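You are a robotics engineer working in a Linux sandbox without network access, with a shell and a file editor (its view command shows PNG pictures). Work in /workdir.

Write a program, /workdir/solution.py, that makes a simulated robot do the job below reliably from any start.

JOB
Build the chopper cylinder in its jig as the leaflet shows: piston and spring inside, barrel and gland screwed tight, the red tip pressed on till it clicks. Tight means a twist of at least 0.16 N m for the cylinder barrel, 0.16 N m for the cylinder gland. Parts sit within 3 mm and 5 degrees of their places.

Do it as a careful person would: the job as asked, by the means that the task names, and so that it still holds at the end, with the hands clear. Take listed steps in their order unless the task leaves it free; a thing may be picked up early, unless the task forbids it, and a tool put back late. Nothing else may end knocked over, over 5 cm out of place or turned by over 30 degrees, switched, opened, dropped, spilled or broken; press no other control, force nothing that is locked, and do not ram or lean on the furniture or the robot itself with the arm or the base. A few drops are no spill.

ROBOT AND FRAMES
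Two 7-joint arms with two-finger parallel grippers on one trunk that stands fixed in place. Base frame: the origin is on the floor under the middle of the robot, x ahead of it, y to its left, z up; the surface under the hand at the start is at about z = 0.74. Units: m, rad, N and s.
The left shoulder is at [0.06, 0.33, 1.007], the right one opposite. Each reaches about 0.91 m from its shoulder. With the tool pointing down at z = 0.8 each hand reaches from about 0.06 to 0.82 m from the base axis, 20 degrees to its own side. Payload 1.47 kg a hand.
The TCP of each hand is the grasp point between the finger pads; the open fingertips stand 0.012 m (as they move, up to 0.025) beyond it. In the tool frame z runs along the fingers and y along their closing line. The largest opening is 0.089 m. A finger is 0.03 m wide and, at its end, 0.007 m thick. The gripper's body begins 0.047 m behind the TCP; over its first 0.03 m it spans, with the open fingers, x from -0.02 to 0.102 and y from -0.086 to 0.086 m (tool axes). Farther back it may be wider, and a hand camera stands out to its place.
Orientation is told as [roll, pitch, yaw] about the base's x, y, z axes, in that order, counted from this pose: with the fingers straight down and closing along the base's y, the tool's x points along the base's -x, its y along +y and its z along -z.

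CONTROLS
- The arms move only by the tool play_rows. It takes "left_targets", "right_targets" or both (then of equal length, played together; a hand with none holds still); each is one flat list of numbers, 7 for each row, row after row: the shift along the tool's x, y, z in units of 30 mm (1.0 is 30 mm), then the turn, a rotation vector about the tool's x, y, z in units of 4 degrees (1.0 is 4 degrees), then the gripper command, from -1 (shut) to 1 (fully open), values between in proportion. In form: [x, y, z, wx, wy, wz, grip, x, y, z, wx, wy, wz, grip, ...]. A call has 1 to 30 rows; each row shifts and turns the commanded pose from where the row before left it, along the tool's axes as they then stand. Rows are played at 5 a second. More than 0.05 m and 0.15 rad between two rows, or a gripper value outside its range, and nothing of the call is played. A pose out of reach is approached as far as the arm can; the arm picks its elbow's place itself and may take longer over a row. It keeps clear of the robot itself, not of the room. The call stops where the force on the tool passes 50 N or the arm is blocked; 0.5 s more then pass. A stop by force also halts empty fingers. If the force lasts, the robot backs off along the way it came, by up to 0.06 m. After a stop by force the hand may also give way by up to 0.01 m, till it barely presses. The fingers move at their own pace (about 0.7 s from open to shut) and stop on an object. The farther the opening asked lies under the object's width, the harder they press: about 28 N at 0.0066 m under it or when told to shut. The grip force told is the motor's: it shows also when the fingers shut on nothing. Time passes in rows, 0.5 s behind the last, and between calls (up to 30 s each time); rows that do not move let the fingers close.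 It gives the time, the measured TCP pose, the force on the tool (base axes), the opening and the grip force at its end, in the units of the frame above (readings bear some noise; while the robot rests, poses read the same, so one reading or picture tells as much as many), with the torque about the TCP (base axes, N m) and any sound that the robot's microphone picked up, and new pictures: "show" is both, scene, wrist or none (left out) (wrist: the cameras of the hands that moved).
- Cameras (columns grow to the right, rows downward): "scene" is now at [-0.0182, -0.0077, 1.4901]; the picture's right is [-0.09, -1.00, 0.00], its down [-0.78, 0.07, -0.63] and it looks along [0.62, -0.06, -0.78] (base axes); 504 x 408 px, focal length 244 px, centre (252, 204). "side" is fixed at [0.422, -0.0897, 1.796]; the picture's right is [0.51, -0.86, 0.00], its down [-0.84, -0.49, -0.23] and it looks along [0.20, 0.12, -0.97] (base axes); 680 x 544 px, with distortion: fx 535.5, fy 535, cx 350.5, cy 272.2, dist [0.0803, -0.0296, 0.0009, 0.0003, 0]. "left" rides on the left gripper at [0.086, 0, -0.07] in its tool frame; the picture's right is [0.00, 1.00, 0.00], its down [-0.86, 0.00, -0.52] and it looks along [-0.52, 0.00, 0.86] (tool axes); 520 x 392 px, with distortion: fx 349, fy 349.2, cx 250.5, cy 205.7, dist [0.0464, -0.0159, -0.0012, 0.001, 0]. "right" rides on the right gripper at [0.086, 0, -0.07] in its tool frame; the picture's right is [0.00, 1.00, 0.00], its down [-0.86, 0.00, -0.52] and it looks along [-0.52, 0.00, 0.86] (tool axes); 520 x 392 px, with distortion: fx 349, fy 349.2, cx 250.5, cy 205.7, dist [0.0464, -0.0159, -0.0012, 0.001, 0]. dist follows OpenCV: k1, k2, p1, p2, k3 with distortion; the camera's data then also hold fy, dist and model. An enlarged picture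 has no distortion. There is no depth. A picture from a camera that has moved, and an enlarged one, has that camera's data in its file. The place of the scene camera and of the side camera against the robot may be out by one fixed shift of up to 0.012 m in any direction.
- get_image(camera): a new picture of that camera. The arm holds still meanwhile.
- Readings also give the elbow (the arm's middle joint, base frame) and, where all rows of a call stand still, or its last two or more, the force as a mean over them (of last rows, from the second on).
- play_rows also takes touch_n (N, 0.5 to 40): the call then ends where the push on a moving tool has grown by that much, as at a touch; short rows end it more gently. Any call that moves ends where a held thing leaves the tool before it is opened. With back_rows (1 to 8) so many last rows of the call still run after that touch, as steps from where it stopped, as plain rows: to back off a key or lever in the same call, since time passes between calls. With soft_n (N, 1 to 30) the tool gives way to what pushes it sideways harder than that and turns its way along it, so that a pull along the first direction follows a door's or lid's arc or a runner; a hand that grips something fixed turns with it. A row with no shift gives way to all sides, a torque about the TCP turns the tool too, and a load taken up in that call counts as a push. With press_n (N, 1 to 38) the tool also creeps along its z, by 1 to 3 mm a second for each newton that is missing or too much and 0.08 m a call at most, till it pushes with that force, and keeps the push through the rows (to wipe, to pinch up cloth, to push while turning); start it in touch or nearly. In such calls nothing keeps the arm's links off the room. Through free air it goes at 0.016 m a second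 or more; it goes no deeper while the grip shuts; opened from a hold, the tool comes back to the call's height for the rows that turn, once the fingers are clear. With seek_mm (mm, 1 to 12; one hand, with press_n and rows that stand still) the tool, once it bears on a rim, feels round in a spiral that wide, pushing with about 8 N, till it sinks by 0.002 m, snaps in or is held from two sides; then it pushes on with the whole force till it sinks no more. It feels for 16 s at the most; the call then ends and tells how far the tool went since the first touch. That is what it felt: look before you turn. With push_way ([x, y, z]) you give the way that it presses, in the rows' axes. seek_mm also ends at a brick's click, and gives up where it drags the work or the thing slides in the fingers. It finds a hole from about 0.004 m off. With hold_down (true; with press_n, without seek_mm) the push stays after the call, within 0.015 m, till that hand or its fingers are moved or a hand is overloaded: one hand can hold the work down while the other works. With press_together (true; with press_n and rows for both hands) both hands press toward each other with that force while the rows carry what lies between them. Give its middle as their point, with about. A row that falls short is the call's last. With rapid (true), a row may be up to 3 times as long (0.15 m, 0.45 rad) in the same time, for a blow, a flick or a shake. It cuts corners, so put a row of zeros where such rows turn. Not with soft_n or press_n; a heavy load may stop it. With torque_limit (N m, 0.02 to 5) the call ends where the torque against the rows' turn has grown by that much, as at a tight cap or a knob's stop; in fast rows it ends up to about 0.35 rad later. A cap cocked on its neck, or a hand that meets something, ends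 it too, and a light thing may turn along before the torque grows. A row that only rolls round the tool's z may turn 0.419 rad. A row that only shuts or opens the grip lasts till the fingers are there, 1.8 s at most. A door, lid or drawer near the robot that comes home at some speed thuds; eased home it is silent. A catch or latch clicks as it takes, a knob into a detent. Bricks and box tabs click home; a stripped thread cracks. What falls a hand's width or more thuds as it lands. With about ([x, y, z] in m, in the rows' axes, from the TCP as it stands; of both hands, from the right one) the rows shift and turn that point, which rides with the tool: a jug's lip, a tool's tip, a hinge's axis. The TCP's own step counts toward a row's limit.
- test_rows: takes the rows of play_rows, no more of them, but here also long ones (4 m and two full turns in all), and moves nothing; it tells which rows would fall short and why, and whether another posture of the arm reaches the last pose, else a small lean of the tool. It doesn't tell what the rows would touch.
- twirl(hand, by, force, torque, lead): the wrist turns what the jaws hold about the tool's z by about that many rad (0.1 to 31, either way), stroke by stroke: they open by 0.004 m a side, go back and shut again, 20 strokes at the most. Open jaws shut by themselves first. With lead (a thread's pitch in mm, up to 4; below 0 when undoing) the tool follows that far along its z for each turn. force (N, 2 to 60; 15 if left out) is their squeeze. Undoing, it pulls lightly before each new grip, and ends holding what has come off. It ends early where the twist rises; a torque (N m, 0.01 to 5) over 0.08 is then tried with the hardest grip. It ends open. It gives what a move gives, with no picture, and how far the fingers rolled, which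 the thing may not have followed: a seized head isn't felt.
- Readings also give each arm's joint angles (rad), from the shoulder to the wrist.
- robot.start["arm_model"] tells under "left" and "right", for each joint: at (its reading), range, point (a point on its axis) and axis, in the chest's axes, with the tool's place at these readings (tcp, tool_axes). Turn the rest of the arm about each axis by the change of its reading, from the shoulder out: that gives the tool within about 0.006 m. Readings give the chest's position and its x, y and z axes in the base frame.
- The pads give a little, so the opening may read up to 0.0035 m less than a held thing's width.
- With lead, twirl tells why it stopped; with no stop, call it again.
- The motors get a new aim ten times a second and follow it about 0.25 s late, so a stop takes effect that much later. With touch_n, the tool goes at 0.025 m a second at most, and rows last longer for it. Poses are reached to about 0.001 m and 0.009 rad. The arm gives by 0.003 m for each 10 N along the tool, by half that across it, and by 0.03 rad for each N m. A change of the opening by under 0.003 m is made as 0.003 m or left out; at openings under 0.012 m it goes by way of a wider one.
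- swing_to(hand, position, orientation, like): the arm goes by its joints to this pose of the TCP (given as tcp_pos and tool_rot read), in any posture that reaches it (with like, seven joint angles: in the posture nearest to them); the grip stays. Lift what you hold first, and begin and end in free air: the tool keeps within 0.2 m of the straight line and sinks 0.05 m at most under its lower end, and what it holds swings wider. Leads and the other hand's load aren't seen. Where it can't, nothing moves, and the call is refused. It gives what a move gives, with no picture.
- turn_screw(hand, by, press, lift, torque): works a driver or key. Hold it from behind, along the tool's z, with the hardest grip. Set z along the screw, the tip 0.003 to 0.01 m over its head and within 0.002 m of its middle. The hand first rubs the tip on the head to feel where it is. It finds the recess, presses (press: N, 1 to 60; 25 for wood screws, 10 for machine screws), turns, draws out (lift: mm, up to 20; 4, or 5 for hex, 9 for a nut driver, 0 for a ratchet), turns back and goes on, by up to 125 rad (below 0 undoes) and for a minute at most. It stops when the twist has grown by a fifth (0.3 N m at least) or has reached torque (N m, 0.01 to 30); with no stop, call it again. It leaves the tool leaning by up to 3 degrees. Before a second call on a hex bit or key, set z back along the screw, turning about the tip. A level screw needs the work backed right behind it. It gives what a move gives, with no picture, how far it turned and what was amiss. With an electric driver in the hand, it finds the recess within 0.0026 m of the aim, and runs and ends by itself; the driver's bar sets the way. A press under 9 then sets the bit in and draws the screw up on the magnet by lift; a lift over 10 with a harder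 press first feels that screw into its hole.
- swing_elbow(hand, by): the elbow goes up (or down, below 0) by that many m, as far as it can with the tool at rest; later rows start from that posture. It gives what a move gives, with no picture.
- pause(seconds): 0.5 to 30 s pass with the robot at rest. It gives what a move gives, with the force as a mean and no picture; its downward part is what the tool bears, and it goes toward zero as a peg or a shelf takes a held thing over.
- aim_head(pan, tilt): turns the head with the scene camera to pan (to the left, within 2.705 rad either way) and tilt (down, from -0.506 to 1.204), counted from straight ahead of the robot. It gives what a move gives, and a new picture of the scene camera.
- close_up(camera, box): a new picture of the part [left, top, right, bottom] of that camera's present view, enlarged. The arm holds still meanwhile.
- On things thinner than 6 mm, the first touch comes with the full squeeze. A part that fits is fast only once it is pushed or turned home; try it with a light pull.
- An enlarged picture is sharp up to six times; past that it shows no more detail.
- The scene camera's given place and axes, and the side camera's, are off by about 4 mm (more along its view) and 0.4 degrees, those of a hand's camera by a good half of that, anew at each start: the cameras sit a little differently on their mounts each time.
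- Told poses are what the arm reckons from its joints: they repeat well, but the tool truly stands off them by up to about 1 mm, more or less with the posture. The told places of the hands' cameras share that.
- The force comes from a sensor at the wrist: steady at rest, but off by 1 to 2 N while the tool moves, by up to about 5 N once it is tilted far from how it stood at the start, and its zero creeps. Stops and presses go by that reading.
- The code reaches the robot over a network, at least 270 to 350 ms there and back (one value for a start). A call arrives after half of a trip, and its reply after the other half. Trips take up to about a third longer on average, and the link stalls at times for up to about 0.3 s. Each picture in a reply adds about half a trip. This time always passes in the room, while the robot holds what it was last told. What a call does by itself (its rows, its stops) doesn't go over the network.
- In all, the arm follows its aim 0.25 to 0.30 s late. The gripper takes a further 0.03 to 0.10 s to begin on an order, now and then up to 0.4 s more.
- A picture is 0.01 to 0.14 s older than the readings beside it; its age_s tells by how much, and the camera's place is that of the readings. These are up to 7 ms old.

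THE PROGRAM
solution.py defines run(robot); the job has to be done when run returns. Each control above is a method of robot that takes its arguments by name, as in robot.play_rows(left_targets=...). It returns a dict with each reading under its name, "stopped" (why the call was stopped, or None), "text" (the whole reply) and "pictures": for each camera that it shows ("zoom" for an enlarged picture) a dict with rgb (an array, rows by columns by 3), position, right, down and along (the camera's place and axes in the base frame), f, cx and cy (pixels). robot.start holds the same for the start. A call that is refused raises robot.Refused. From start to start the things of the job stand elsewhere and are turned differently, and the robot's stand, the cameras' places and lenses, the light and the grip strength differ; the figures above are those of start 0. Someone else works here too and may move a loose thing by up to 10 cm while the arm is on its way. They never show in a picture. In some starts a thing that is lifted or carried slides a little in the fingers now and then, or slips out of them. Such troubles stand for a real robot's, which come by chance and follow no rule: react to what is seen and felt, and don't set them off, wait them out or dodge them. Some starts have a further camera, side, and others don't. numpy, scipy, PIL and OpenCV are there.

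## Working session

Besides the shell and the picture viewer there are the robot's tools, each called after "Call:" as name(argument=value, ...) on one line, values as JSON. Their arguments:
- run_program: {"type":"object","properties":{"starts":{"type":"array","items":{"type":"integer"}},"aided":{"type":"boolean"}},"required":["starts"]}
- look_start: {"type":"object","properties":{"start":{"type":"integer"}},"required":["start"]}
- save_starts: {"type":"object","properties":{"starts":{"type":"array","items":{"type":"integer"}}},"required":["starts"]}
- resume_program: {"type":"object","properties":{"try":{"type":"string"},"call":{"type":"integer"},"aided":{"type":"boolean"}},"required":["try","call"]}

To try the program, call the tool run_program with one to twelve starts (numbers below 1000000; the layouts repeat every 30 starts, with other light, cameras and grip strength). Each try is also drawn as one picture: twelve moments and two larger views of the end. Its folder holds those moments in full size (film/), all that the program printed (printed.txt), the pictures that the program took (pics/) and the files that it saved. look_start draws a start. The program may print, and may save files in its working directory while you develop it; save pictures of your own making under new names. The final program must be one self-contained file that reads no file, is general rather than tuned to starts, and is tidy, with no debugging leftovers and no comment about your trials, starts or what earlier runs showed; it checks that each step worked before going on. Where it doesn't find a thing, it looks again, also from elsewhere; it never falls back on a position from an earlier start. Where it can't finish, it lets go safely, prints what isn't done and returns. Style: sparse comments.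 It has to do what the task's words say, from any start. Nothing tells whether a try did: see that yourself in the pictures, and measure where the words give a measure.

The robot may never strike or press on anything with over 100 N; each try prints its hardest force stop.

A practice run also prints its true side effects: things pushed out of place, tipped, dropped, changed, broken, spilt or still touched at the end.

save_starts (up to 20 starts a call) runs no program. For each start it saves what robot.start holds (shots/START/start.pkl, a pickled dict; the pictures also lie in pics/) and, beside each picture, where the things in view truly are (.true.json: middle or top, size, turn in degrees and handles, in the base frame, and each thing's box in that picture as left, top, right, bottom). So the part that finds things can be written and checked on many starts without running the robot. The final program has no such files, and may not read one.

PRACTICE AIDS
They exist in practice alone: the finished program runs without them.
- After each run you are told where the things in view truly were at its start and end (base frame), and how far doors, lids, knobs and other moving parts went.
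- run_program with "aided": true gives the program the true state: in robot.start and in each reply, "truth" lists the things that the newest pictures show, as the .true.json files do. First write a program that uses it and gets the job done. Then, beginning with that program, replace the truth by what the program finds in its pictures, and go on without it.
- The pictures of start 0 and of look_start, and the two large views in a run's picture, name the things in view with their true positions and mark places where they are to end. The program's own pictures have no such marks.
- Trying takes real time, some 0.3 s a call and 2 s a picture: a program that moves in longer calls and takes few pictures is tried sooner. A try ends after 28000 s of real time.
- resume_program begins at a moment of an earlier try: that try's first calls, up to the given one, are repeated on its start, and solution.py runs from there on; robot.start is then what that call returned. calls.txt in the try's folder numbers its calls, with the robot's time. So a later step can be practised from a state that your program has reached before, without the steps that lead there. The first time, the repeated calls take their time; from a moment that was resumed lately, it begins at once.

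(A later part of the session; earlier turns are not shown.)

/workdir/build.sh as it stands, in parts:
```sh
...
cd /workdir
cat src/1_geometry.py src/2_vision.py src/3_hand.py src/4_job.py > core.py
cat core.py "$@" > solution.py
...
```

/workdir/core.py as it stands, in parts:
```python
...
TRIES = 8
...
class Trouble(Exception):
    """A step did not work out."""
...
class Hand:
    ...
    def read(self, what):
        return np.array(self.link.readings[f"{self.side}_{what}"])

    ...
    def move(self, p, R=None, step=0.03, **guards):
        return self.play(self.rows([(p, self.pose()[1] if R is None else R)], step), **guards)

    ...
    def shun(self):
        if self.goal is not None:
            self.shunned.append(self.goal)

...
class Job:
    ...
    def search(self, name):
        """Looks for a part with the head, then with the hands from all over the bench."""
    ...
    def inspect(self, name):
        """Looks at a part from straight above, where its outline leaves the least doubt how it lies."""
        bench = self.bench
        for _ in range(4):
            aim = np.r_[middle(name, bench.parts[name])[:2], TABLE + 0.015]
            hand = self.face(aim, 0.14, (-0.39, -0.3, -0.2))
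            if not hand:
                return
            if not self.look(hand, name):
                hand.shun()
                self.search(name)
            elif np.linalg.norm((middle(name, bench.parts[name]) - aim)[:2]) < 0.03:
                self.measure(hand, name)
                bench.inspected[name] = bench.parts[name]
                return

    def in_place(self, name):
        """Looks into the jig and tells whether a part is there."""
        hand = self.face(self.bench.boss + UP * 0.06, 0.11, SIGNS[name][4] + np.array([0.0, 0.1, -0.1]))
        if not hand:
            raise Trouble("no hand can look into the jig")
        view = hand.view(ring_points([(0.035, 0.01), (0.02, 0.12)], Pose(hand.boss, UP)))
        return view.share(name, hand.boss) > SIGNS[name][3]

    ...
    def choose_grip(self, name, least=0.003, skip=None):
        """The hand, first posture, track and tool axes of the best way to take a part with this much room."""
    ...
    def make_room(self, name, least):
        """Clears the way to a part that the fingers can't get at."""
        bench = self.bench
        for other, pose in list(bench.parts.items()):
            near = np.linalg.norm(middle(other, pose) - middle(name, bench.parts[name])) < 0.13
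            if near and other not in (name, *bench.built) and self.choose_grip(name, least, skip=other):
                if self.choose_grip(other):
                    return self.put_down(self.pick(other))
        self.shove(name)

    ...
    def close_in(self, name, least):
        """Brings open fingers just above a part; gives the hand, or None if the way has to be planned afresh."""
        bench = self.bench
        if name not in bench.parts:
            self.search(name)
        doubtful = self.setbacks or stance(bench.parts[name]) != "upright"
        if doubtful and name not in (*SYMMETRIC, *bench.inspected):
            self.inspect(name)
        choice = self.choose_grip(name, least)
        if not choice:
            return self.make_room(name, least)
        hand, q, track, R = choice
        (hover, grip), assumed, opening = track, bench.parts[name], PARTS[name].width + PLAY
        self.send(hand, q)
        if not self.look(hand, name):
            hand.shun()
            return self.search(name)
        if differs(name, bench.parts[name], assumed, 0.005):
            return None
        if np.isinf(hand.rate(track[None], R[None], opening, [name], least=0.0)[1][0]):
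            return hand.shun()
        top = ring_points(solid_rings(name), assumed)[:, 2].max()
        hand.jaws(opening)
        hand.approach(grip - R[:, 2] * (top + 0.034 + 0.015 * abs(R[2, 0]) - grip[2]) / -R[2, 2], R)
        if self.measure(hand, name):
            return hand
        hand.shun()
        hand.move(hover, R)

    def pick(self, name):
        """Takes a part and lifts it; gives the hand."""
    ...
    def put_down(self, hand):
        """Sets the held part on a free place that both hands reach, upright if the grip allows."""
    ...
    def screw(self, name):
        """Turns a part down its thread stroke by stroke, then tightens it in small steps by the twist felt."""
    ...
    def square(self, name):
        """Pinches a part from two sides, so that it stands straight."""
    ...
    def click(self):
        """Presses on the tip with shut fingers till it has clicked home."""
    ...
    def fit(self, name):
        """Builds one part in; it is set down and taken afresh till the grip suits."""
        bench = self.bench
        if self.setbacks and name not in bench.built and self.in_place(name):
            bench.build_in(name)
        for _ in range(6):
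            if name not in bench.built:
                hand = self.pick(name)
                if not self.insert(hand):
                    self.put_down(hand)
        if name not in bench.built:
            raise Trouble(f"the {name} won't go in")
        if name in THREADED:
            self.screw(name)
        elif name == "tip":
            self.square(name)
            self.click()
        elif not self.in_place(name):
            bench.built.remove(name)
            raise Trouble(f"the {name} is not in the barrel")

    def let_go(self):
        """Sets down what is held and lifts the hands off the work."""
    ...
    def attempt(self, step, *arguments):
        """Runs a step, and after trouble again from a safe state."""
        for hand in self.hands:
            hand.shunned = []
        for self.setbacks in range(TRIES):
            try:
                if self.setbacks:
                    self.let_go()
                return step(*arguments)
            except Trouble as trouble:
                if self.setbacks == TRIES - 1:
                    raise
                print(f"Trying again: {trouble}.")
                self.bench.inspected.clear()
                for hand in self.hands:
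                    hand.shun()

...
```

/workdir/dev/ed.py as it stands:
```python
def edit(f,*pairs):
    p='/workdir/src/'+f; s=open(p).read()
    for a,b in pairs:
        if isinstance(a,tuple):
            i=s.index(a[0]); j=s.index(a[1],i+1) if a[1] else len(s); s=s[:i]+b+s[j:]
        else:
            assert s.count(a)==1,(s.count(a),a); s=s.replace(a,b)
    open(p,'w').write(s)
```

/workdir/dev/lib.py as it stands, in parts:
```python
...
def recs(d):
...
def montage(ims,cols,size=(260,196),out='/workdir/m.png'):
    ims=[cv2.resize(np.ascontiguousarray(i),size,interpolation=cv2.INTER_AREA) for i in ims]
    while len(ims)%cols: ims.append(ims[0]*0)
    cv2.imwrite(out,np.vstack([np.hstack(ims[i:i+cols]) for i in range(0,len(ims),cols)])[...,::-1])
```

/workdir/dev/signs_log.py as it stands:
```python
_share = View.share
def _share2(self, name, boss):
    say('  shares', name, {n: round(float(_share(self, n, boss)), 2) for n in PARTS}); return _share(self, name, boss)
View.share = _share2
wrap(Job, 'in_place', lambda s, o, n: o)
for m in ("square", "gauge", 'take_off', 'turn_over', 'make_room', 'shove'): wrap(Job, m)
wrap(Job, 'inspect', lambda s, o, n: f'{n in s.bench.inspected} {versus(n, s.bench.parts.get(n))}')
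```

```bash
cd /workdir; for f in runs/026*/log.txt runs/020*/log.txt; do awk '/^> click/{c=1} c&&/touch_n.: 5/{match($0,/p=\[[^]]*\]/); a=substr($0,RSTART,RLENGTH)} c&&/touch_n.: 3/{match($0,/p=\[[^]]*\]/); t=substr($0,RSTART,RLENGTH)} c&&/snap/{match($0,/p=\[[^]]*\]/); print a, t, substr($0,RSTART,RLENGTH); c=0}' $f; done | python3 -c "
import sys,re
for l in sys.stdin:
    z=[float(x) for x in re.findall(r'([\d.]+)\]',l)]
    print('touch-home %.1f  end-home %.1f'%((z[1]-z[0]+0.012)*1e3,(z[2]-z[0]+0.012)*1e3),end=' | ')
"; echo; grep -h "shares tip" runs/02[0-7]*/log.txt | cut -c1-120 | sort | uniq -c | sort -rn | head -20; python3 -m pyflakes core.py; python3 -m pycodestyle --max-line-length=120 core.py | head; awk 'length>120{print FILENAME": "FNR}' src/*.py
```

```text
touch-home 7.9  end-home 0.6 | touch-home 7.7  end-home -0.1 | touch-home 7.1  end-home -1.4 | touch-home 7.8  end-home -0.0 | touch-home 4.4  end-home -2.5 | touch-home 4.5  end-home -0.3 | touch-home 7.0  end-home -0.8 | touch-home 7.4  end-home -0.5 | touch-home 8.2  end-home -0.8 | touch-home 8.1  end-home -0.2 | touch-home 8.3  end-home 0.2 | touch-home 4.0  end-home -2.2 | touch-home 9.4  end-home 0.4 | touch-home 6.9  end-home -1.3 | touch-home 5.1  end-home -1.7 | touch-home 6.6  end-home -1.2 | touch-home 7.7  end-home -0.5 | touch-home 7.0  end-home -0.6 | touch-home 3.1  end-home 0.6 | touch-home 7.8  end-home -0.2 | touch-home 7.4  end-home -1.0 | touch-home 7.8  end-home -0.3 | touch-home 7.8  end-home 0.1 | touch-home 8.7  end-home 0.1 | 
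     12   shares tip {'barrel': 0.0, 'piston': 0.0, 'spring': 0.0, 'gland': 1.0, 'tip': 0.0}
      3   shares tip {'barrel': 0.0, 'piston': 0.0, 'spring': 0.0, 'gland': 0.97, 'tip': 0.0}
      1   shares tip {'barrel': 0.01, 'piston': 0.0, 'spring': 0.0, 'gland': 1.0, 'tip': 0.0}
      1   shares tip {'barrel': 0.01, 'piston': 0.0, 'spring': 0.0, 'gland': 0.88, 'tip': 0.0}
python3.13: No module named pyflakes
python3.13: No module named pycodestyle
```

```bash
cd /workdir; python3 - <<'EOF'
exec(open('dev/ed.py').read())
edit('4_job.py',
('''        if not choice:
            return self.make_room(name, least)
''','''        if not choice:
            self.make_room(name, least)
            return None
'''),
('''            hand.shun()
            return self.search(name)
''','''            hand.shun()
            self.search(name)
            return None
'''),
('''            return hand.shun()
''','''            hand.shun()
            return None
'''),
('''        hand.shun()
        hand.move(hover, R)
''','''        hand.shun()
        hand.move(hover, R)
        return None
'''),
('''            if near and other not in (name, *bench.built) and self.choose_grip(name, least, skip=other):
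                if self.choose_grip(other):
                    return self.put_down(self.pick(other))
''','''            if near and other not in (name, *bench.built):
                if self.choose_grip(name, least, skip=other) and self.choose_grip(other):
                    self.put_down(self.pick(other))
                    return
'''),
('''            self.screw(name)
        elif name == "tip":
            self.square(name)
            self.click()
        elif not self.in_place(name):
            bench.built.remove(name)
            raise Trouble(f"the {name} is not in the barrel")
''','''            self.screw(name)
            return
        if name == "tip":
            self.square(name)
            self.click()
        if not self.in_place(name):
            bench.built.remove(name)
            raise Trouble(f"the {name} does not show in its place")
'''),
('''        for self.setbacks in range(TRIES):
            try:
                if self.setbacks:
                    self.let_go()
                return step(*arguments)
            except Trouble as trouble:
                if self.setbacks == TRIES - 1:
                    raise
''','''        self.setbacks = 0
        while True:
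            try:
                if self.setbacks:
                    self.let_go()
                return step(*arguments)
            except Trouble as trouble:
                self.setbacks += 1
                if self.setbacks == TRIES:
                    raise
'''),
('''    except Trouble as trouble:
        print(f"Stopped: {trouble}.''','''    except Exception as trouble:
        print(f"Stopped: {trouble}.'''),
)
EOF
./build.sh dev/dbg.py dev/signs_log.py; awk 'length>120{print FILENAME": "FNR}' src/*.py; grep -n "^class \|^def " -B2 core.py | grep -v "^--" | awk 'NR%3!=0' | grep -v "^[0-9]*-$"
```

```text
1450 solution.py
```

Call:
run_program(starts=[0,1,4,5,7,8,10,11,13,14,17,18], aided=true)

```text
start 0: the program ran to its end; ended at 601 s after 254 calls; force stops 0; side effects: none; picture: runs/028_start0/film.png
truly, at the start (base frame, m): piston with rod middle [0.643, 0.183, 0.792], turned 67.0 degrees; return spring middle [0.579, -0.18, 0.758], turned 35.0 degrees; cylinder barrel middle [0.494, 0.024, 0.76], turned -179.0 degrees; cylinder gland middle [0.667, -0.228, 0.753], turned -167.0 degrees; rod tip middle [0.572, -0.119, 0.749], turned 23.0 degrees; cylinder foot middle [0.624, 0.05, 0.768], turned -90.0 degrees
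truly, at the end (base frame, m): piston with rod middle [0.63, 0.05, 0.836], turned 67.0 degrees; return spring middle [0.629, 0.051, 0.816], turned 19.0 degrees; cylinder barrel middle [0.63, 0.05, 0.809], turned 148.0 degrees; cylinder gland middle [0.63, 0.05, 0.849], turned -160.0 degrees; rod tip middle [0.63, 0.05, 0.887], turned 54.0 degrees
The cylinder is built.

start 1: the program ran to its end; ended at 634 s after 269 calls; force stops 1, the hardest at 50 N; side effects: none; picture: runs/028_start1/film.png
truly, at the start (base frame, m): piston with rod middle [0.54, 0.318, 0.792], turned -147.0 degrees; return spring middle [0.522, 0.096, 0.758], turned -89.0 degrees; cylinder barrel middle [0.721, 0.212, 0.76], turned -52.0 degrees; cylinder gland middle [0.724, -0.06, 0.753], turned 8.0 degrees; rod tip middle [0.613, -0.089, 0.749], turned -11.0 degrees; cylinder foot middle [0.623, 0.1, 0.768], turned -90.0 degrees
truly, at the end (base frame, m): piston with rod middle [0.63, 0.099, 0.836], turned 180.0 degrees; return spring middle [0.629, 0.1, 0.816], turned -92.0 degrees; cylinder barrel middle [0.63, 0.1, 0.809], turned -132.0 degrees; cylinder gland middle [0.63, 0.1, 0.849], turned 32.0 degrees; rod tip middle [0.63, 0.099, 0.887], turned 19.0 degrees
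Trying again: the piston slipped out of the fingers.
The cylinder is built.

start 4: the program ran to its end; ended at 549 s after 238 calls; force stops 1, the hardest at 50 N; side effects: none; picture: runs/028_start4/film.png
truly, at the start (base frame, m): piston with rod middle [0.631, 0.191, 0.792], turned 42.0 degrees; return spring middle [0.633, -0.162, 0.758], turned -132.0 degrees; cylinder barrel middle [0.426, 0.122, 0.76], turned 47.0 degrees; cylinder gland middle [0.737, -0.018, 0.753], turned -67.0 degrees; rod tip middle [0.525, -0.155, 0.749], turned -3.0 degrees; cylinder foot middle [0.624, 0.05, 0.768], turned -90.0 degrees
truly, at the end (base frame, m): piston with rod middle [0.63, 0.049, 0.836], turned 12.0 degrees; return spring middle [0.629, 0.05, 0.816], turned -149.0 degrees; cylinder barrel middle [0.63, 0.05, 0.809], turned 159.0 degrees; cylinder gland middle [0.63, 0.05, 0.849], turned -40.0 degrees; rod tip middle [0.63, 0.049, 0.886], turned 29.0 degrees
The cylinder is built.

start 5: the program ran to its end; ended at 538 s after 229 calls; force stops 0; side effects: none; picture: runs/028_start5/film.png
truly, at the start (base frame, m): piston with rod middle [0.521, -0.061, 0.792], turned 32.0 degrees; return spring middle [0.64, -0.003, 0.758], turned -152.0 degrees; cylinder barrel middle [0.549, 0.328, 0.76], turned -54.0 degrees; cylinder gland middle [0.589, 0.222, 0.753], turned -2.0 degrees; rod tip middle [0.702, -0.112, 0.749], turned -149.0 degrees; cylinder foot middle [0.674, 0.1, 0.768], turned -90.0 degrees
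truly, at the end (base frame, m): piston with rod middle [0.68, 0.099, 0.836], turned 76.0 degrees; return spring middle [0.68, 0.099, 0.816], turned -139.0 degrees; cylinder barrel middle [0.68, 0.1, 0.809], turned 173.0 degrees; cylinder gland middle [0.68, 0.1, 0.849], turned -39.0 degrees; rod tip middle [0.68, 0.099, 0.886], turned -134.0 degrees
The cylinder is built.

start 7: the program ran to its end; ended at 622 s after 257 calls; force stops 0; side effects: none; picture: runs/028_start7/film.png
truly, at the start (base frame, m): piston with rod middle [0.654, 0.331, 0.792], turned 171.0 degrees; return spring middle [0.673, 0.218, 0.758], turned -173.0 degrees; cylinder barrel middle [0.582, 0.095, 0.76], turned 59.0 degrees; cylinder gland middle [0.708, -0.186, 0.753], turned 172.0 degrees; rod tip middle [0.719, -0.029, 0.749], turned -180.0 degrees; cylinder foot middle [0.674, 0.1, 0.768], turned -90.0 degrees
truly, at the end (base frame, m): piston with rod middle [0.68, 0.099, 0.836], turned 170.0 degrees; return spring middle [0.68, 0.101, 0.816], turned 179.0 degrees; cylinder barrel middle [0.68, 0.1, 0.809], turned -136.0 degrees; cylinder gland middle [0.68, 0.1, 0.849], turned -165.0 degrees; rod tip middle [0.68, 0.099, 0.886], turned 165.0 degrees
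The cylinder is built.

start 8: the program ran to its end; ended at 633 s after 260 calls; force stops 0; side effects: none; picture: runs/028_start8/film.png
truly, at the start (base frame, m): piston with rod middle [0.756, -0.189, 0.792], turned -66.0 degrees; return spring middle [0.497, -0.136, 0.758], turned -43.0 degrees; cylinder barrel middle [0.558, 0.193, 0.76], turned -142.0 degrees; cylinder gland middle [0.571, -0.164, 0.753], turned -158.0 degrees; rod tip middle [0.437, 0.028, 0.749], turned -107.0 degrees; cylinder foot middle [0.623, 0.0, 0.768], turned -90.0 degrees
truly, at the end (base frame, m): piston with rod middle [0.63, 0.0, 0.836], turned -38.0 degrees; return spring middle [0.631, 0.0, 0.816], turned -29.0 degrees; cylinder barrel middle [0.63, 0.0, 0.809], turned -152.0 degrees; cylinder gland middle [0.63, 0.0, 0.849], turned -134.0 degrees; rod tip middle [0.63, 0.0, 0.886], turned -152.0 degrees
The cylinder is built.

start 10: the program ran to its end; ended at 722 s after 320 calls; force stops 0; side effects: none; picture: runs/028_start10/film.png
truly, at the start (base frame, m): piston with rod middle [0.783, 0.104, 0.792], turned -10.0 degrees; return spring middle [0.577, -0.177, 0.758], turned -51.0 degrees; cylinder barrel middle [0.43, 0.157, 0.76], turned -159.0 degrees; cylinder gland middle [0.759, -0.193, 0.753], turned 146.0 degrees; rod tip middle [0.54, -0.104, 0.749], turned 175.0 degrees; cylinder foot middle [0.624, 0.05, 0.768], turned -90.0 degrees
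truly, at the end (base frame, m): piston with rod middle [0.63, 0.05, 0.836], turned -29.0 degrees; return spring middle [0.628, 0.05, 0.816], turned -13.0 degrees; cylinder barrel middle [0.63, 0.05, 0.809], turned -151.0 degrees; cylinder gland middle [0.63, 0.05, 0.849], turned -176.0 degrees; rod tip middle [0.629, 0.055, 0.895], turned -152.0 degrees
Trying again: the tip has come off.
Trying again: the tip has come off.
Trying again: the tip has come off.
Trying again: the tip has come off.
Trying again: the tip has come off.
Trying again: the tip has come off.
Trying again: the tip has come off.
Stopped: the tip has come off. Not done: tip.

start 11: the program ran to its end; ended at 636 s after 265 calls; force stops 0; side effects: none; picture: runs/028_start11/film.png
truly, at the start (base frame, m): piston with rod middle [0.772, 0.14, 0.792], turned 135.0 degrees; return spring middle [0.64, -0.295, 0.758], turned -98.0 degrees; cylinder barrel middle [0.669, -0.162, 0.76], turned 117.0 degrees; cylinder gland middle [0.501, -0.212, 0.753], turned -18.0 degrees; rod tip middle [0.581, -0.153, 0.749], turned 81.0 degrees; cylinder foot middle [0.623, -0.05, 0.768], turned -90.0 degrees
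truly, at the end (base frame, m): piston with rod middle [0.63, -0.05, 0.836], turned 119.0 degrees; return spring middle [0.631, -0.05, 0.816], turned -64.0 degrees; cylinder barrel middle [0.63, -0.05, 0.809], turned -99.0 degrees; cylinder gland middle [0.63, -0.05, 0.849], turned -39.0 degrees; rod tip middle [0.63, -0.049, 0.886], turned 112.0 degrees
The cylinder is built.

start 13: the program ran to its end; ended at 158 s after 100 calls; force stops 0; side effects: none; picture: runs/028_start13/film.png
truly, at the start (base frame, m): piston with rod middle [0.626, 0.163, 0.792], turned 122.0 degrees; return spring middle [0.708, -0.109, 0.758], turned -52.0 degrees; cylinder barrel middle [0.771, 0.024, 0.76], turned 39.0 degrees; cylinder gland middle [0.495, -0.267, 0.753], turned -128.0 degrees; rod tip middle [0.552, 0.076, 0.749], turned 72.0 degrees; cylinder foot middle [0.623, 0.0, 0.768], turned -90.0 degrees
truly, at the end (base frame, m): piston with rod middle [0.626, 0.163, 0.792], turned 122.0 degrees; return spring middle [0.708, -0.109, 0.758], turned -52.0 degrees; cylinder barrel middle [0.784, 0.035, 0.76], turned -51.0 degrees; cylinder gland middle [0.495, -0.267, 0.753], turned -128.0 degrees; rod tip middle [0.552, 0.076, 0.749], turned 72.0 degrees
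Trying again: the barrel slipped out of the fingers.
Trying again: the barrel is out of reach.
Trying again: the barrel is out of reach.
Trying again: the barrel is out of reach.
Trying again: the barrel is out of reach.
Trying again: the barrel is out of reach.
Trying again: the barrel is out of reach.
Stopped: the barrel is out of reach. Not done: barrel, piston, spring, gland, tip.

start 14: the program ran to its end; ended at 541 s after 233 calls; force stops 0; side effects: none; picture: runs/028_start14/film.png
truly, at the start (base frame, m): piston with rod middle [0.67, -0.126, 0.792], turned 53.0 degrees; return spring middle [0.466, 0.058, 0.758], turned -77.0 degrees; cylinder barrel middle [0.712, 0.133, 0.76], turned 149.0 degrees; cylinder gland middle [0.513, -0.143, 0.753], turned 18.0 degrees; rod tip middle [0.767, -0.217, 0.749], turned -135.0 degrees; cylinder foot middle [0.623, 0.0, 0.768], turned -90.0 degrees
truly, at the end (base frame, m): piston with rod middle [0.63, 0.0, 0.836], turned 53.0 degrees; return spring middle [0.628, 0.0, 0.816], turned -122.0 degrees; cylinder barrel middle [0.63, 0.0, 0.809], turned 157.0 degrees; cylinder gland middle [0.63, 0.0, 0.849], turned 85.0 degrees; rod tip middle [0.63, 0.0, 0.886], turned -105.0 degrees
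The cylinder is built.

start 17: the program ran to its end; ended at 537 s after 229 calls; force stops 0; side effects: none; picture: runs/028_start17/film.png
truly, at the start (base frame, m): piston with rod middle [0.58, 0.124, 0.792], turned -125.0 degrees; return spring middle [0.733, -0.147, 0.758], turned -179.0 degrees; cylinder barrel middle [0.409, -0.141, 0.76], turned 103.0 degrees; cylinder gland middle [0.713, 0.023, 0.753], turned -54.0 degrees; rod tip middle [0.558, 0.015, 0.749], turned -120.0 degrees; cylinder foot middle [0.623, -0.05, 0.768], turned -90.0 degrees
truly, at the end (base frame, m): piston with rod middle [0.63, -0.05, 0.836], turned -129.0 degrees; return spring middle [0.631, -0.049, 0.816], turned 177.0 degrees; cylinder barrel middle [0.63, -0.05, 0.809], turned -144.0 degrees; cylinder gland middle [0.63, -0.05, 0.849], turned -40.0 degrees; rod tip middle [0.63, -0.05, 0.886], turned -120.0 degrees
The cylinder is built.

start 18: the program ran to its end; ended at 596 s after 251 calls; force stops 0; side effects: none; picture: runs/028_start18/film.png
truly, at the start (base frame, m): piston with rod middle [0.46, 0.177, 0.792], turned 32.0 degrees; return spring middle [0.463, -0.163, 0.758], turned 142.0 degrees; cylinder barrel middle [0.781, -0.035, 0.76], turned -8.0 degrees; cylinder gland middle [0.438, -0.097, 0.753], turned -151.0 degrees; rod tip middle [0.746, -0.148, 0.749], turned 149.0 degrees; cylinder foot middle [0.623, -0.05, 0.768], turned -90.0 degrees
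truly, at the end (base frame, m): piston with rod middle [0.631, -0.051, 0.836], turned 0.0 degrees; return spring middle [0.632, -0.051, 0.816], turned 175.0 degrees; cylinder barrel middle [0.63, -0.051, 0.809], turned 150.0 degrees; cylinder gland middle [0.63, -0.051, 0.849], turned 159.0 degrees; rod tip middle [0.631, -0.05, 0.886], turned 180.0 degrees
The cylinder is built.
```

```bash
cd /workdir; grep -n -A75 "> pick tip" runs/028_start10/log.txt | cut -c1-260 | head -100; grep -h "shares tip" runs/028*/log.txt | cut -c1-120 | sort | uniq -c
```

```text
304:> pick tip
305-> choose_grip tip
306-< choose_grip tip (1.2s) left yaw 150.0 lean -0.0 q [0.73 0.69 0.   1.29 0.   1.16 0.21]
307-      [223] 553.2 swing l n=0  p=[0.5958, -0.0329, 0.9647] F=[0.4, -0.2, 1.3] Tz=0.02 w=0.058 
308-      [224] 555.2 swing l n=0  p=[0.5421, -0.103, 0.8884] F=[0.5, -0.1, 1.2] Tz=0.02 w=0.058 
309-> look left tip
310-      [225] picture left look left tip
311-< look left tip (0.1s) True true [0.54, -0.104, 0.749] tilt 0 yaw 175.0 err_mm [ 1.8 -0.8  0. ] axis [0. 0. 1.]
312-      [226] 557.9 play_ l n=1  p=[0.541, -0.1043, 0.8879] F=[0.3, -0.1, 1.1] Tz=0.02 w=0.038 
313-      [227] 562.6 play_ l n=4 {'touch_n': 5} p=[0.5406, -0.1041, 0.7915] F=[0.1, -0.2, 1.1] Tz=0.02 w=0.038 
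314-> measure left tip
315-      [228] picture left measure left tip
316-< measure left tip (0.1s) True true [0.54, -0.104, 0.749] tilt 0 yaw 175.0 err_mm [ 2.1 -0.8  0. ] axis [0. 0. 1.]
317-      [229] 565.0 play_ l n=1 {'touch_n': 5} p=[0.5426, -0.1054, 0.7685] F=[0.2, -0.2, 1.5] Tz=0.02 w=0.038 
318-      [230] 566.4 play_ l n=1  p=[0.5426, -0.1053, 0.7685] F=[0.1, -0.2, 1.5] Tz=0.02 w=0.0192 
319-      [231] 568.3 play_ l n=4  p=[0.5417, -0.1043, 0.8878] F=[0.3, -0.3, 0.8] Tz=0.03 w=0.0192 
320-> insert left
321-      [232] 569.5 swing l n=0  p=[0.597, -0.0329, 0.9698] F=[0.0, -0.4, 1.7] Tz=0.03 w=0.0192 
322-      [233] 570.8 swing l n=0  p=[0.6305, 0.0486, 0.9464] F=[-0.1, -0.3, 1.1] Tz=0.03 w=0.0192 
323-      [234] 572.0 play_ l n=1 {'touch_n': 5} p=[0.6319, 0.0499, 0.9366] F=[0.0, 0.0, 0.7] Tz=0.02 w=0.0192 
324-      [235] 573.9 play_ l n=5 {'touch_n': 3} p=[0.6311, 0.0498, 0.9275] F=[0.0, -0.4, 1.1] Tz=0.02 w=0.0216 
325-      [236] 575.6 play_ l n=4 {'touch_n': 3} p=[0.6303, 0.0485, 0.9205] F=[0.2, -0.1, 1.1] Tz=0.02 w=0.0221 
326-      [237] 577.7 play_ l n=9 {'touch_n': 3} p=[0.6317, 0.0492, 0.915] F=[0.3, -0.1, 1.7] Tz=0.02 w=0.0221 stopped in row 7 (left hand): the force on the tool changed by as much as was asked; the commanded pose now lies on the row's line, as far along as t
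327-      [238] 580.2 play_ l n=8 {'press_n': 8} p=[0.6317, 0.0489, 0.914] F=[-0.3, 0.5, 7.1] Tz=0.03 w=0.0221 
328-      [239] 581.9 play_ l n=1  p=[0.6314, 0.049, 0.9139] F=[0.0, -0.3, 1.3] Tz=0.03 w=0.038 
329-      [240] 583.7 play_ l n=5  p=[0.6313, 0.0498, 0.9414] F=[0.2, -0.1, 1.3] Tz=0.02 w=0.038 
330-< insert left (0.1s) True
331-> square tip
332-> choose_sweep tip
333-< choose_sweep tip (0.5s) left [-180.  150.    0.] q [0.46 0.6  0.   1.17 0.   1.37 0.46]
334-      [241] 585.4 swing l n=0  p=[0.6301, 0.0495, 0.9796] F=[0.2, -0.2, 1.1] Tz=0.03 w=0.038 
335-      [242] 586.5 play_ l n=1  p=[0.6304, 0.049, 0.98] F=[-0.1, -0.3, 1.5] Tz=0.02 w=0.038 
336-      [243] 590.1 play_ l n=3 {'touch_n': 5} p=[0.6303, 0.0492, 0.9114] F=[-0.3, -0.3, 1.6] Tz=0.01 w=0.038 
337-      [244] 591.6 play_ l n=1  p=[0.6309, 0.05, 0.9128] F=[0.9, 1.7, 3.8] Tz=0.02 w=0.0265 
338-      [245] 592.9 play_ l n=1  p=[0.6304, 0.0498, 0.912] F=[0.2, -0.1, 1.4] Tz=0.03 w=0.0377 
339-! square: the tip has come off
340-> let_go 
341-      [246] 594.1 play_ l n=1  p=[0.6304, 0.0499, 0.912] F=[0.0, -0.3, 1.4] Tz=0.02 w=0.0455 
342-      [247] 596.1 play_ l n=1 {'touch_n': 8} p=[0.63, 0.0498, 0.9398] F=[0.1, -0.2, 1.3] Tz=0.01 w=0.0455 
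343-> in_place tip
344-      [248] 597.8 swing l n=0  p=[0.6405, 0.0553, 0.9535] F=[0.1, -0.1, 1.1] Tz=0.01 w=0.0455 
345-      [249] picture left in_place tip
346-  shares tip {'barrel': 0.01, 'piston': 0.0, 'spring': 0.0, 'gland': 0.47, 'tip': 1.0}
347-< in_place tip (0.1s) True
348-> square tip
349-> choose_sweep tip
350-< choose_sweep tip (0.4s) left [-158.  150.    0.] q [0.46 0.6  0.   1.17 0.   1.37 0.85]
351-      [250] 600.0 swing l n=0  p=[0.6301, 0.0492, 0.9799] F=[0.1, -0.3, 1.1] Tz=0.02 w=0.0455 
352-      [251] 601.3 play_ l n=1  p=[0.63, 0.0492, 0.9805] F=[-0.1, -0.3, 1.0] Tz=0.01 w=0.0377 
353-      [252] 604.9 play_ l n=3 {'touch_n': 5} p=[0.6304, 0.0493, 0.9114] F=[0.3, -0.4, 1.4] Tz=0.03 w=0.0377 
354-      [253] 606.2 play_ l n=1  p=[0.6302, 0.0499, 0.9123] F=[-0.3, 1.4, 2.7] Tz=0.02 w=0.0265 
355-      [254] 607.5 play_ l n=1  p=[0.6304, 0.0495, 0.9112] F=[0.2, -0.3, 1.5] Tz=0.02 w=0.0377 
356-! square: the tip has come off
357-> let_go 
358-      [255] 608.7 play_ l n=1  p=[0.6304, 0.0496, 0.9114] F=[0.3, -0.3, 1.4] Tz=0.02 w=0.0455 
359-      [256] 610.8 play_ l n=1 {'touch_n': 8} p=[0.6303, 0.0496, 0.9399] F=[0.1, -0.1, 1.1] Tz=0.01 w=0.0455 
360-> in_place tip
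361-      [257] 612.3 swing l n=0  p=[0.6315, 0.0497, 0.9545] F=[0.0, -0.5, 1.1] Tz=0.01 w=0.0455 
362-      [258] picture left in_place tip
363-  shares tip {'barrel': 0.0, 'piston': 0.0, 'spring': 0.0, 'gland': 0.33, 'tip': 1.0}
364-< in_place tip (0.1s) True
365-> square tip
366-> choose_sweep tip
367-< choose_sweep tip (0.5s) left [-135.  150.    0.] q [0.46 0.6  0.   1.17 0.   1.37 1.24]
368-      [259] 614.5 swing l n=0  p=[0.6298, 0.0495, 0.9797] F=[0.1, -0.2, 1.0] Tz=0.01 w=0.0455 
369-      [260] 615.8 play_ l n=1  p=[0.6302, 0.0493, 0.9805] F=[0.1, -0.1, 1.3] Tz=0.02 w=0.0377 
370-      [261] 619.4 play_ l n=3 {'touch_n': 5} p=[0.6307, 0.0491, 0.9115] F=[0.1, 0.0, 1.4] Tz=0.02 w=0.0377 
371-      [262] 620.6 play_ l n=1  p=[0.6303, 0.0495, 0.9121] F=[-1.4, 1.6, 2.5] Tz=0.02 w=0.0252 
372-      [263] 622.2 play_ l n=1  p=[0.6309, 0.0494, 0.9114] F=[-0.1, -0.1, 1.4] Tz=0.02 w=0.0377 
373-! square: the tip has come off
374-> let_go 
375-      [264] 623.4 play_ l n=1  p=[0.6309, 0.0494, 0.9116] F=[-0.1, -0.1, 1.3] Tz=0.02 w=0.0455 
376-      [265] 625.5 play_ l n=1 {'touch_n': 8} p=[0.6306, 0.0495, 0.9405] F=[-0.1, -0.1, 1.5] Tz=0.02 w=0.0455 
377-> in_place tip
378-      [266] 627.1 swing l n=0  p=[0.6342, 0.0604, 0.9542] F=[-0.4, -0.1, 1.4] Tz=0.01 w=0.0455 
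379-      [267] picture left in_place tip
      1   shares tip {'barrel': 0.0, 'piston': 0.0, 'spring': 0.0, 'gland': 0.33, 'tip': 1.0}
      8   shares tip {'barrel': 0.0, 'piston': 0.0, 'spring': 0.0, 'gland': 0.42, 'tip': 1.0}
      3   shares tip {'barrel': 0.0, 'piston': 0.0, 'spring': 0.0, 'gland': 0.43, 'tip': 1.0}
      1   shares tip {'barrel': 0.0, 'piston': 0.0, 'spring': 0.0, 'gland': 0.61, 'tip': 1.0}
      1   shares tip {'barrel': 0.01, 'piston': 0.0, 'spring': 0.0, 'gland': 0.47, 'tip': 1.0}
      1   shares tip {'barrel': 0.01, 'piston': 0.0, 'spring': 0.0, 'gland': 0.48, 'tip': 1.0}
      1   shares tip {'barrel': 0.01, 'piston': 0.0, 'spring': 0.0, 'gland': 0.81, 'tip': 1.0}
      1   shares tip {'barrel': 0.01, 'piston': 0.0, 'spring': 0.0, 'gland': 0.89, 'tip': 1.0}
```

```bash
cd /workdir; grep -n -A70 "> pick barrel" runs/028_start13/log.txt | cut -c1-220 | head -80
```

```text
45:> pick barrel
46-> choose_grip barrel
47-< choose_grip barrel (0.4s) right yaw 39.0 lean 24.0 q [0.38 0.74 0.07 1.35 0.11 0.65 2.8 ]
48-      [35] 61.6 swing r n=0  p=[0.7274, -0.0118, 0.8902] F=[0.4, -0.4, 0.0] Tz=0.02 w=0.0888 
49-> look right barrel
50-      [36] picture right look right barrel
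51-< look right barrel (0.1s) True true [0.771, 0.024, 0.76] tilt 90 yaw 39.0 err_mm [ 0.8 -0.6  0. ] axis [-0.77 -0.63 -0.  ]
52-      [37] 63.5 play_ r n=1  p=[0.7275, -0.0117, 0.8895] F=[0.3, -0.4, -0.1] Tz=0.01 w=0.056 
53-      [38] 67.4 play_ r n=3 {'touch_n': 5} p=[0.7507, 0.0078, 0.8204] F=[-0.1, -0.4, 0.1] Tz=0.01 w=0.056 
54-> measure right barrel
55-      [39] picture right measure right barrel
56-< measure right barrel (0.1s) True true [0.771, 0.024, 0.76] tilt 90 yaw 39.0 err_mm [0.3 0.3 0. ] axis [-0.77 -0.64 -0.  ]
57-      [40] 70.9 play_ r n=2 {'touch_n': 5} p=[0.7681, 0.021, 0.7703] F=[0.2, -0.2, 0.3] Tz=0.01 w=0.056 
58-      [41] 72.8 play_ r n=1  p=[0.768, 0.0207, 0.7699] F=[0.4, 0.2, -0.1] Tz=-0.01 w=0.0395 
59-      [42] 74.6 play_ r n=5  p=[0.7678, 0.0219, 0.8677] F=[-0.1, -0.4, 0.0] Tz=0.01 w=0.0 stopped in row 5 (right hand): the held thing left the tool; the commanded pose is now the measured one
60-      [43] 76.2 play_ r n=1  p=[0.7676, 0.0219, 0.8677] F=[0.0, -0.3, -0.2] Tz=0.01 w=0.056 
61-! pick: the barrel slipped out of the fingers
62-> let_go 
63-      [44] 77.4 play_ r n=1  p=[0.7676, 0.0219, 0.8677] F=[0.0, -0.4, -0.3] Tz=0.01 w=0.0641 
64-      [45] 81.1 play_ r n=3 {'touch_n': 8} p=[0.745, 0.0024, 0.9337] F=[0.3, -0.2, -0.3] Tz=0.02 w=0.0641 
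65-> in_place barrel
66-      [46] 82.7 swing r n=0  p=[0.6277, -0.0102, 0.9544] F=[0.4, -0.1, 0.3] Tz=0.01 w=0.0641 
67-      [47] picture right in_place barrel
68-  shares barrel {'barrel': 0.0, 'piston': 0.0, 'spring': 0.0, 'gland': 0.0, 'tip': 0.0}
69-< in_place barrel (0.1s) False
70:> pick barrel
71-> choose_grip barrel
72-< choose_grip barrel (0.8s) left yaw 150.0 lean -21.0 q [ 0.37  0.65  0.02  1.35  0.05  0.78 -0.16]
73-      [48] 86.4 swing r n=0  p=[0.2477, -0.5489, 0.9977] F=[0.7, -0.3, -0.2] Tz=-0.01 w=0.0641 
74-      [49] 88.9 swing l n=0  p=[0.7236, 0.0459, 0.9318] F=[-0.1, 0.6, 0.0] Tz=-0.04 w=0.0888 
75-> look left barrel
76-      [50] picture left look left barrel
77-< look left barrel (0.3s) True true [0.784, 0.035, 0.76] tilt 90 yaw -51.0 err_mm [1.7 1.1 0. ] axis [0.77 0.64 0.  ]
78-> choose_grip barrel
79-< choose_grip barrel (0.3s) None
80-> make_room barrel
81-> shove barrel
82-! shove: the barrel is out of reach
83-! make_room: the barrel is out of reach
84-! pick: the barrel is out of reach
85-> let_go 
86-      [51] 91.2 play_ l n=1  p=[0.7233, 0.0475, 0.9316] F=[-0.2, 0.4, -0.3] Tz=-0.02 w=0.0888 
87-      [52] 92.4 play_ l n=1 {'touch_n': 8} p=[0.7212, 0.0472, 0.94] F=[0.0, 0.6, -0.6] Tz=-0.04 w=0.0888 
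88-> in_place barrel
89-      [53] 94.0 swing l n=0  p=[0.6209, 0.0053, 0.954] F=[-0.1, 0.2, 0.1] Tz=0.0 w=0.0888 
90-      [54] picture left in_place barrel
91-  shares barrel {'barrel': 0.0, 'piston': 0.0, 'spring': 0.18, 'gland': 0.17, 'tip': 0.0}
92-< in_place barrel (0.1s) False
93:> pick barrel
94-> search barrel
95-> survey 
96-      [55] 97.0 swing l n=0  p=[0.2478, 0.5487, 0.9981] F=[0.3, 0.2, 0.0] Tz=0.0 w=0.0888 
97-      [57] picture scene survey 
98-      [58] picture scene survey 
99-      [59] picture scene survey 
100-      [60] picture scene survey 
101-< survey  (1.0s) ['barrel', 'piston', 'spring', 'gland', 'tip'][0.6305 0.0004 0.784 ][ 0. -1.  0.]
102-    piston true [0.626, 0.163, 0.792] tilt 0 yaw 122.0 err_mm [-3.1  1.6  0. ] axis [0. 0. 1.]
103-    spring true [0.708, -0.109, 0.758] tilt 0 yaw -52.0 err_mm [ 3.  -0.9 -4. ] axis [-0.99  0.16  0.  ]
104-    gland true [0.495, -0.267, 0.753] tilt 0 yaw -128.0 err_mm [-3.2 -0.3 -0.2] axis [0. 0. 1.]
105-    tip true [0.552, 0.076, 0.749] tilt 0 yaw 72.0 err_mm [-1.7  1.2  0. ] axis [0. 0. 1.]
106-    barrel true [0.784, 0.035, 0.76] tilt 90 yaw -51.0 err_mm [0.7 0.4 0. ] axis [-0.76 -0.65  0.  ]
107-> choose_grip barrel
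108-< choose_grip barrel (0.3s) None
109-> make_room barrel
110-> shove barrel
111-! shove: the barrel is out of reach
112-! make_room: the barrel is out of reach
113-! pick: the barrel is out of reach
114-> let_go 
115-> in_place barrel
116-      [61] 104.4 swing l n=0  p=[0.6297, 0.0099, 0.9527] F=[-0.1, -0.1, -0.6] Tz=0.0 w=0.0888 
117-      [62] picture left in_place barrel
118-  shares barrel {'barrel': 0.0, 'piston': 0.0, 'spring': 0.0, 'gland': 0.43, 'tip': 0.0}
119-< in_place barrel (0.1s) False
120:> pick barrel
121-> search barrel
122-> survey 
123-      [63] 107.5 swing l n=0  p=[0.2481, 0.5487, 0.9976] F=[-0.1, 0.5, 0.0] Tz=0.0 w=0.0888 
124-      [65] picture scene survey 
```

View /workdir/runs/028_start13/film.png

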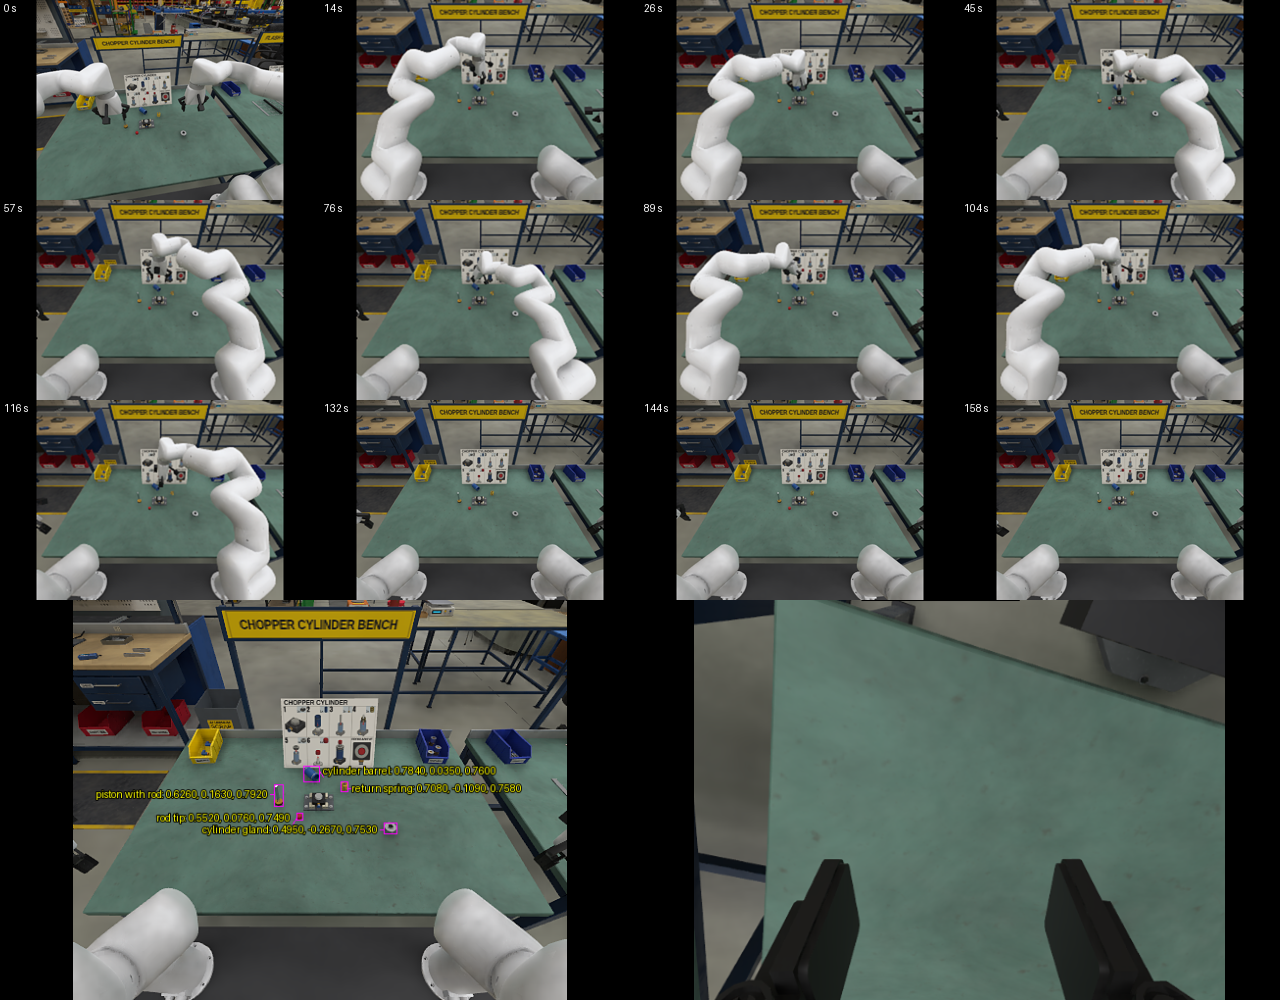

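```bash
cd /workdir/dev; cat > z1.py <<'EOF'
exec(open('lib.py').read())
R=recs('/workdir/runs/028_start10')
S=[r for r in R if 'tip' in r['tag']]
for r in S: print(r['n'],r['tag'],r['T'].get('tip'))
montage([r['rgb'] for r in S[:6]],3,(520,392))
EOF
python3 z1.py; grep "calibrate" ../runs/028_start10/log.txt | grep "^<"; grep "^< measure" ../runs/028_start10/log.txt | cut -c1-150
```

```text
225 look left tip {'name': 'rod tip', 'centre': [0.54, -0.104, 0.749], 'size': [0.022, 0.022, 0.018], 'yaw': 175.0, 'tilt': 0, 'foot_top_z': [0.74, 0.758]}
228 measure left tip {'name': 'rod tip', 'centre': [0.54, -0.104, 0.749], 'size': [0.022, 0.022, 0.018], 'yaw': 175.0, 'tilt': 0, 'foot_top_z': [0.74, 0.758]}
249 in_place tip {'name': 'rod tip', 'centre': [0.631, 0.056, 0.893], 'size': [0.022, 0.022, 0.018], 'yaw': -154.0, 'tilt': 42, 'foot_top_z': [0.876, 0.91]}
258 in_place tip {'name': 'rod tip', 'centre': [0.631, 0.056, 0.893], 'size': [0.022, 0.022, 0.018], 'yaw': -154.0, 'tilt': 41, 'foot_top_z': [0.876, 0.91]}
267 in_place tip {'name': 'rod tip', 'centre': [0.631, 0.056, 0.893], 'size': [0.022, 0.022, 0.018], 'yaw': -154.0, 'tilt': 40, 'foot_top_z': [0.876, 0.91]}
279 in_place tip {'name': 'rod tip', 'centre': [0.631, 0.055, 0.894], 'size': [0.022, 0.022, 0.018], 'yaw': -155.0, 'tilt': 37, 'foot_top_z': [0.878, 0.911]}
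288 in_place tip {'name': 'rod tip', 'centre': [0.631, 0.055, 0.894], 'size': [0.022, 0.022, 0.018], 'yaw': -154.0, 'tilt': 36, 'foot_top_z': [0.878, 0.911]}
297 in_place tip {'name': 'rod tip', 'centre': [0.631, 0.055, 0.894], 'size': [0.022, 0.022, 0.018], 'yaw': -153.0, 'tilt': 34, 'foot_top_z': [0.878, 0.911]}
309 in_place tip {'name': 'rod tip', 'centre': [0.63, 0.055, 0.895], 'size': [0.022, 0.022, 0.018], 'yaw': -152.0, 'tilt': 34, 'foot_top_z': [0.879, 0.911]}
< calibrate left (0.8s) boss [0.6305 0.0494 0.784 ] error [-0.7647 -2.669   5.0218  0.5331 -0.7403 -0.1602] foot [0.624, 0.05, 0.768]
< calibrate right (0.8s) boss [0.6311 0.0494 0.784 ] error [-0.7858  0.209   0.7766 -1.6101 -0.7275 -0.1134] foot [0.624, 0.05, 0.768]
< measure left barrel (0.1s) True true [0.43, 0.157, 0.76] tilt 90 yaw -159.0 err_mm [1.8 0.8 0. ] axis [0.93 0.36 0.  ]
< measure right barrel (0.1s) True true [0.479, -0.003, 0.76] tilt 90 yaw -135.0 err_mm [0.1 0.5 0. ] axis [-0.71  0.71  0.  ]
< measure left piston (0.1s) True true [0.783, 0.104, 0.792] tilt 0 yaw -10.0 err_mm [ 0.6 -0.2  0. ] axis [0. 0. 1.]
< measure left spring (0.1s) True true [0.577, -0.177, 0.758] tilt 0 yaw -51.0 err_mm [ 1.1 -1.1  0. ] axis [0. 0. 1.]
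< measure right gland (0.2s) True true [0.759, -0.193, 0.753] tilt 0 yaw 146.0 err_mm [ 1.5 -0.4 -0.2] axis [0. 0. 1.]
< measure right gland (0.2s) True true [0.759, -0.193, 0.753] tilt 0 yaw 146.0 err_mm [ 1.3 -0.1 -0.2] axis [0. 0. 1.]
< measure left tip (0.1s) True true [0.54, -0.104, 0.749] tilt 0 yaw 175.0 err_mm [ 2.1 -0.8  0. ] axis [0. 0. 1.]
```

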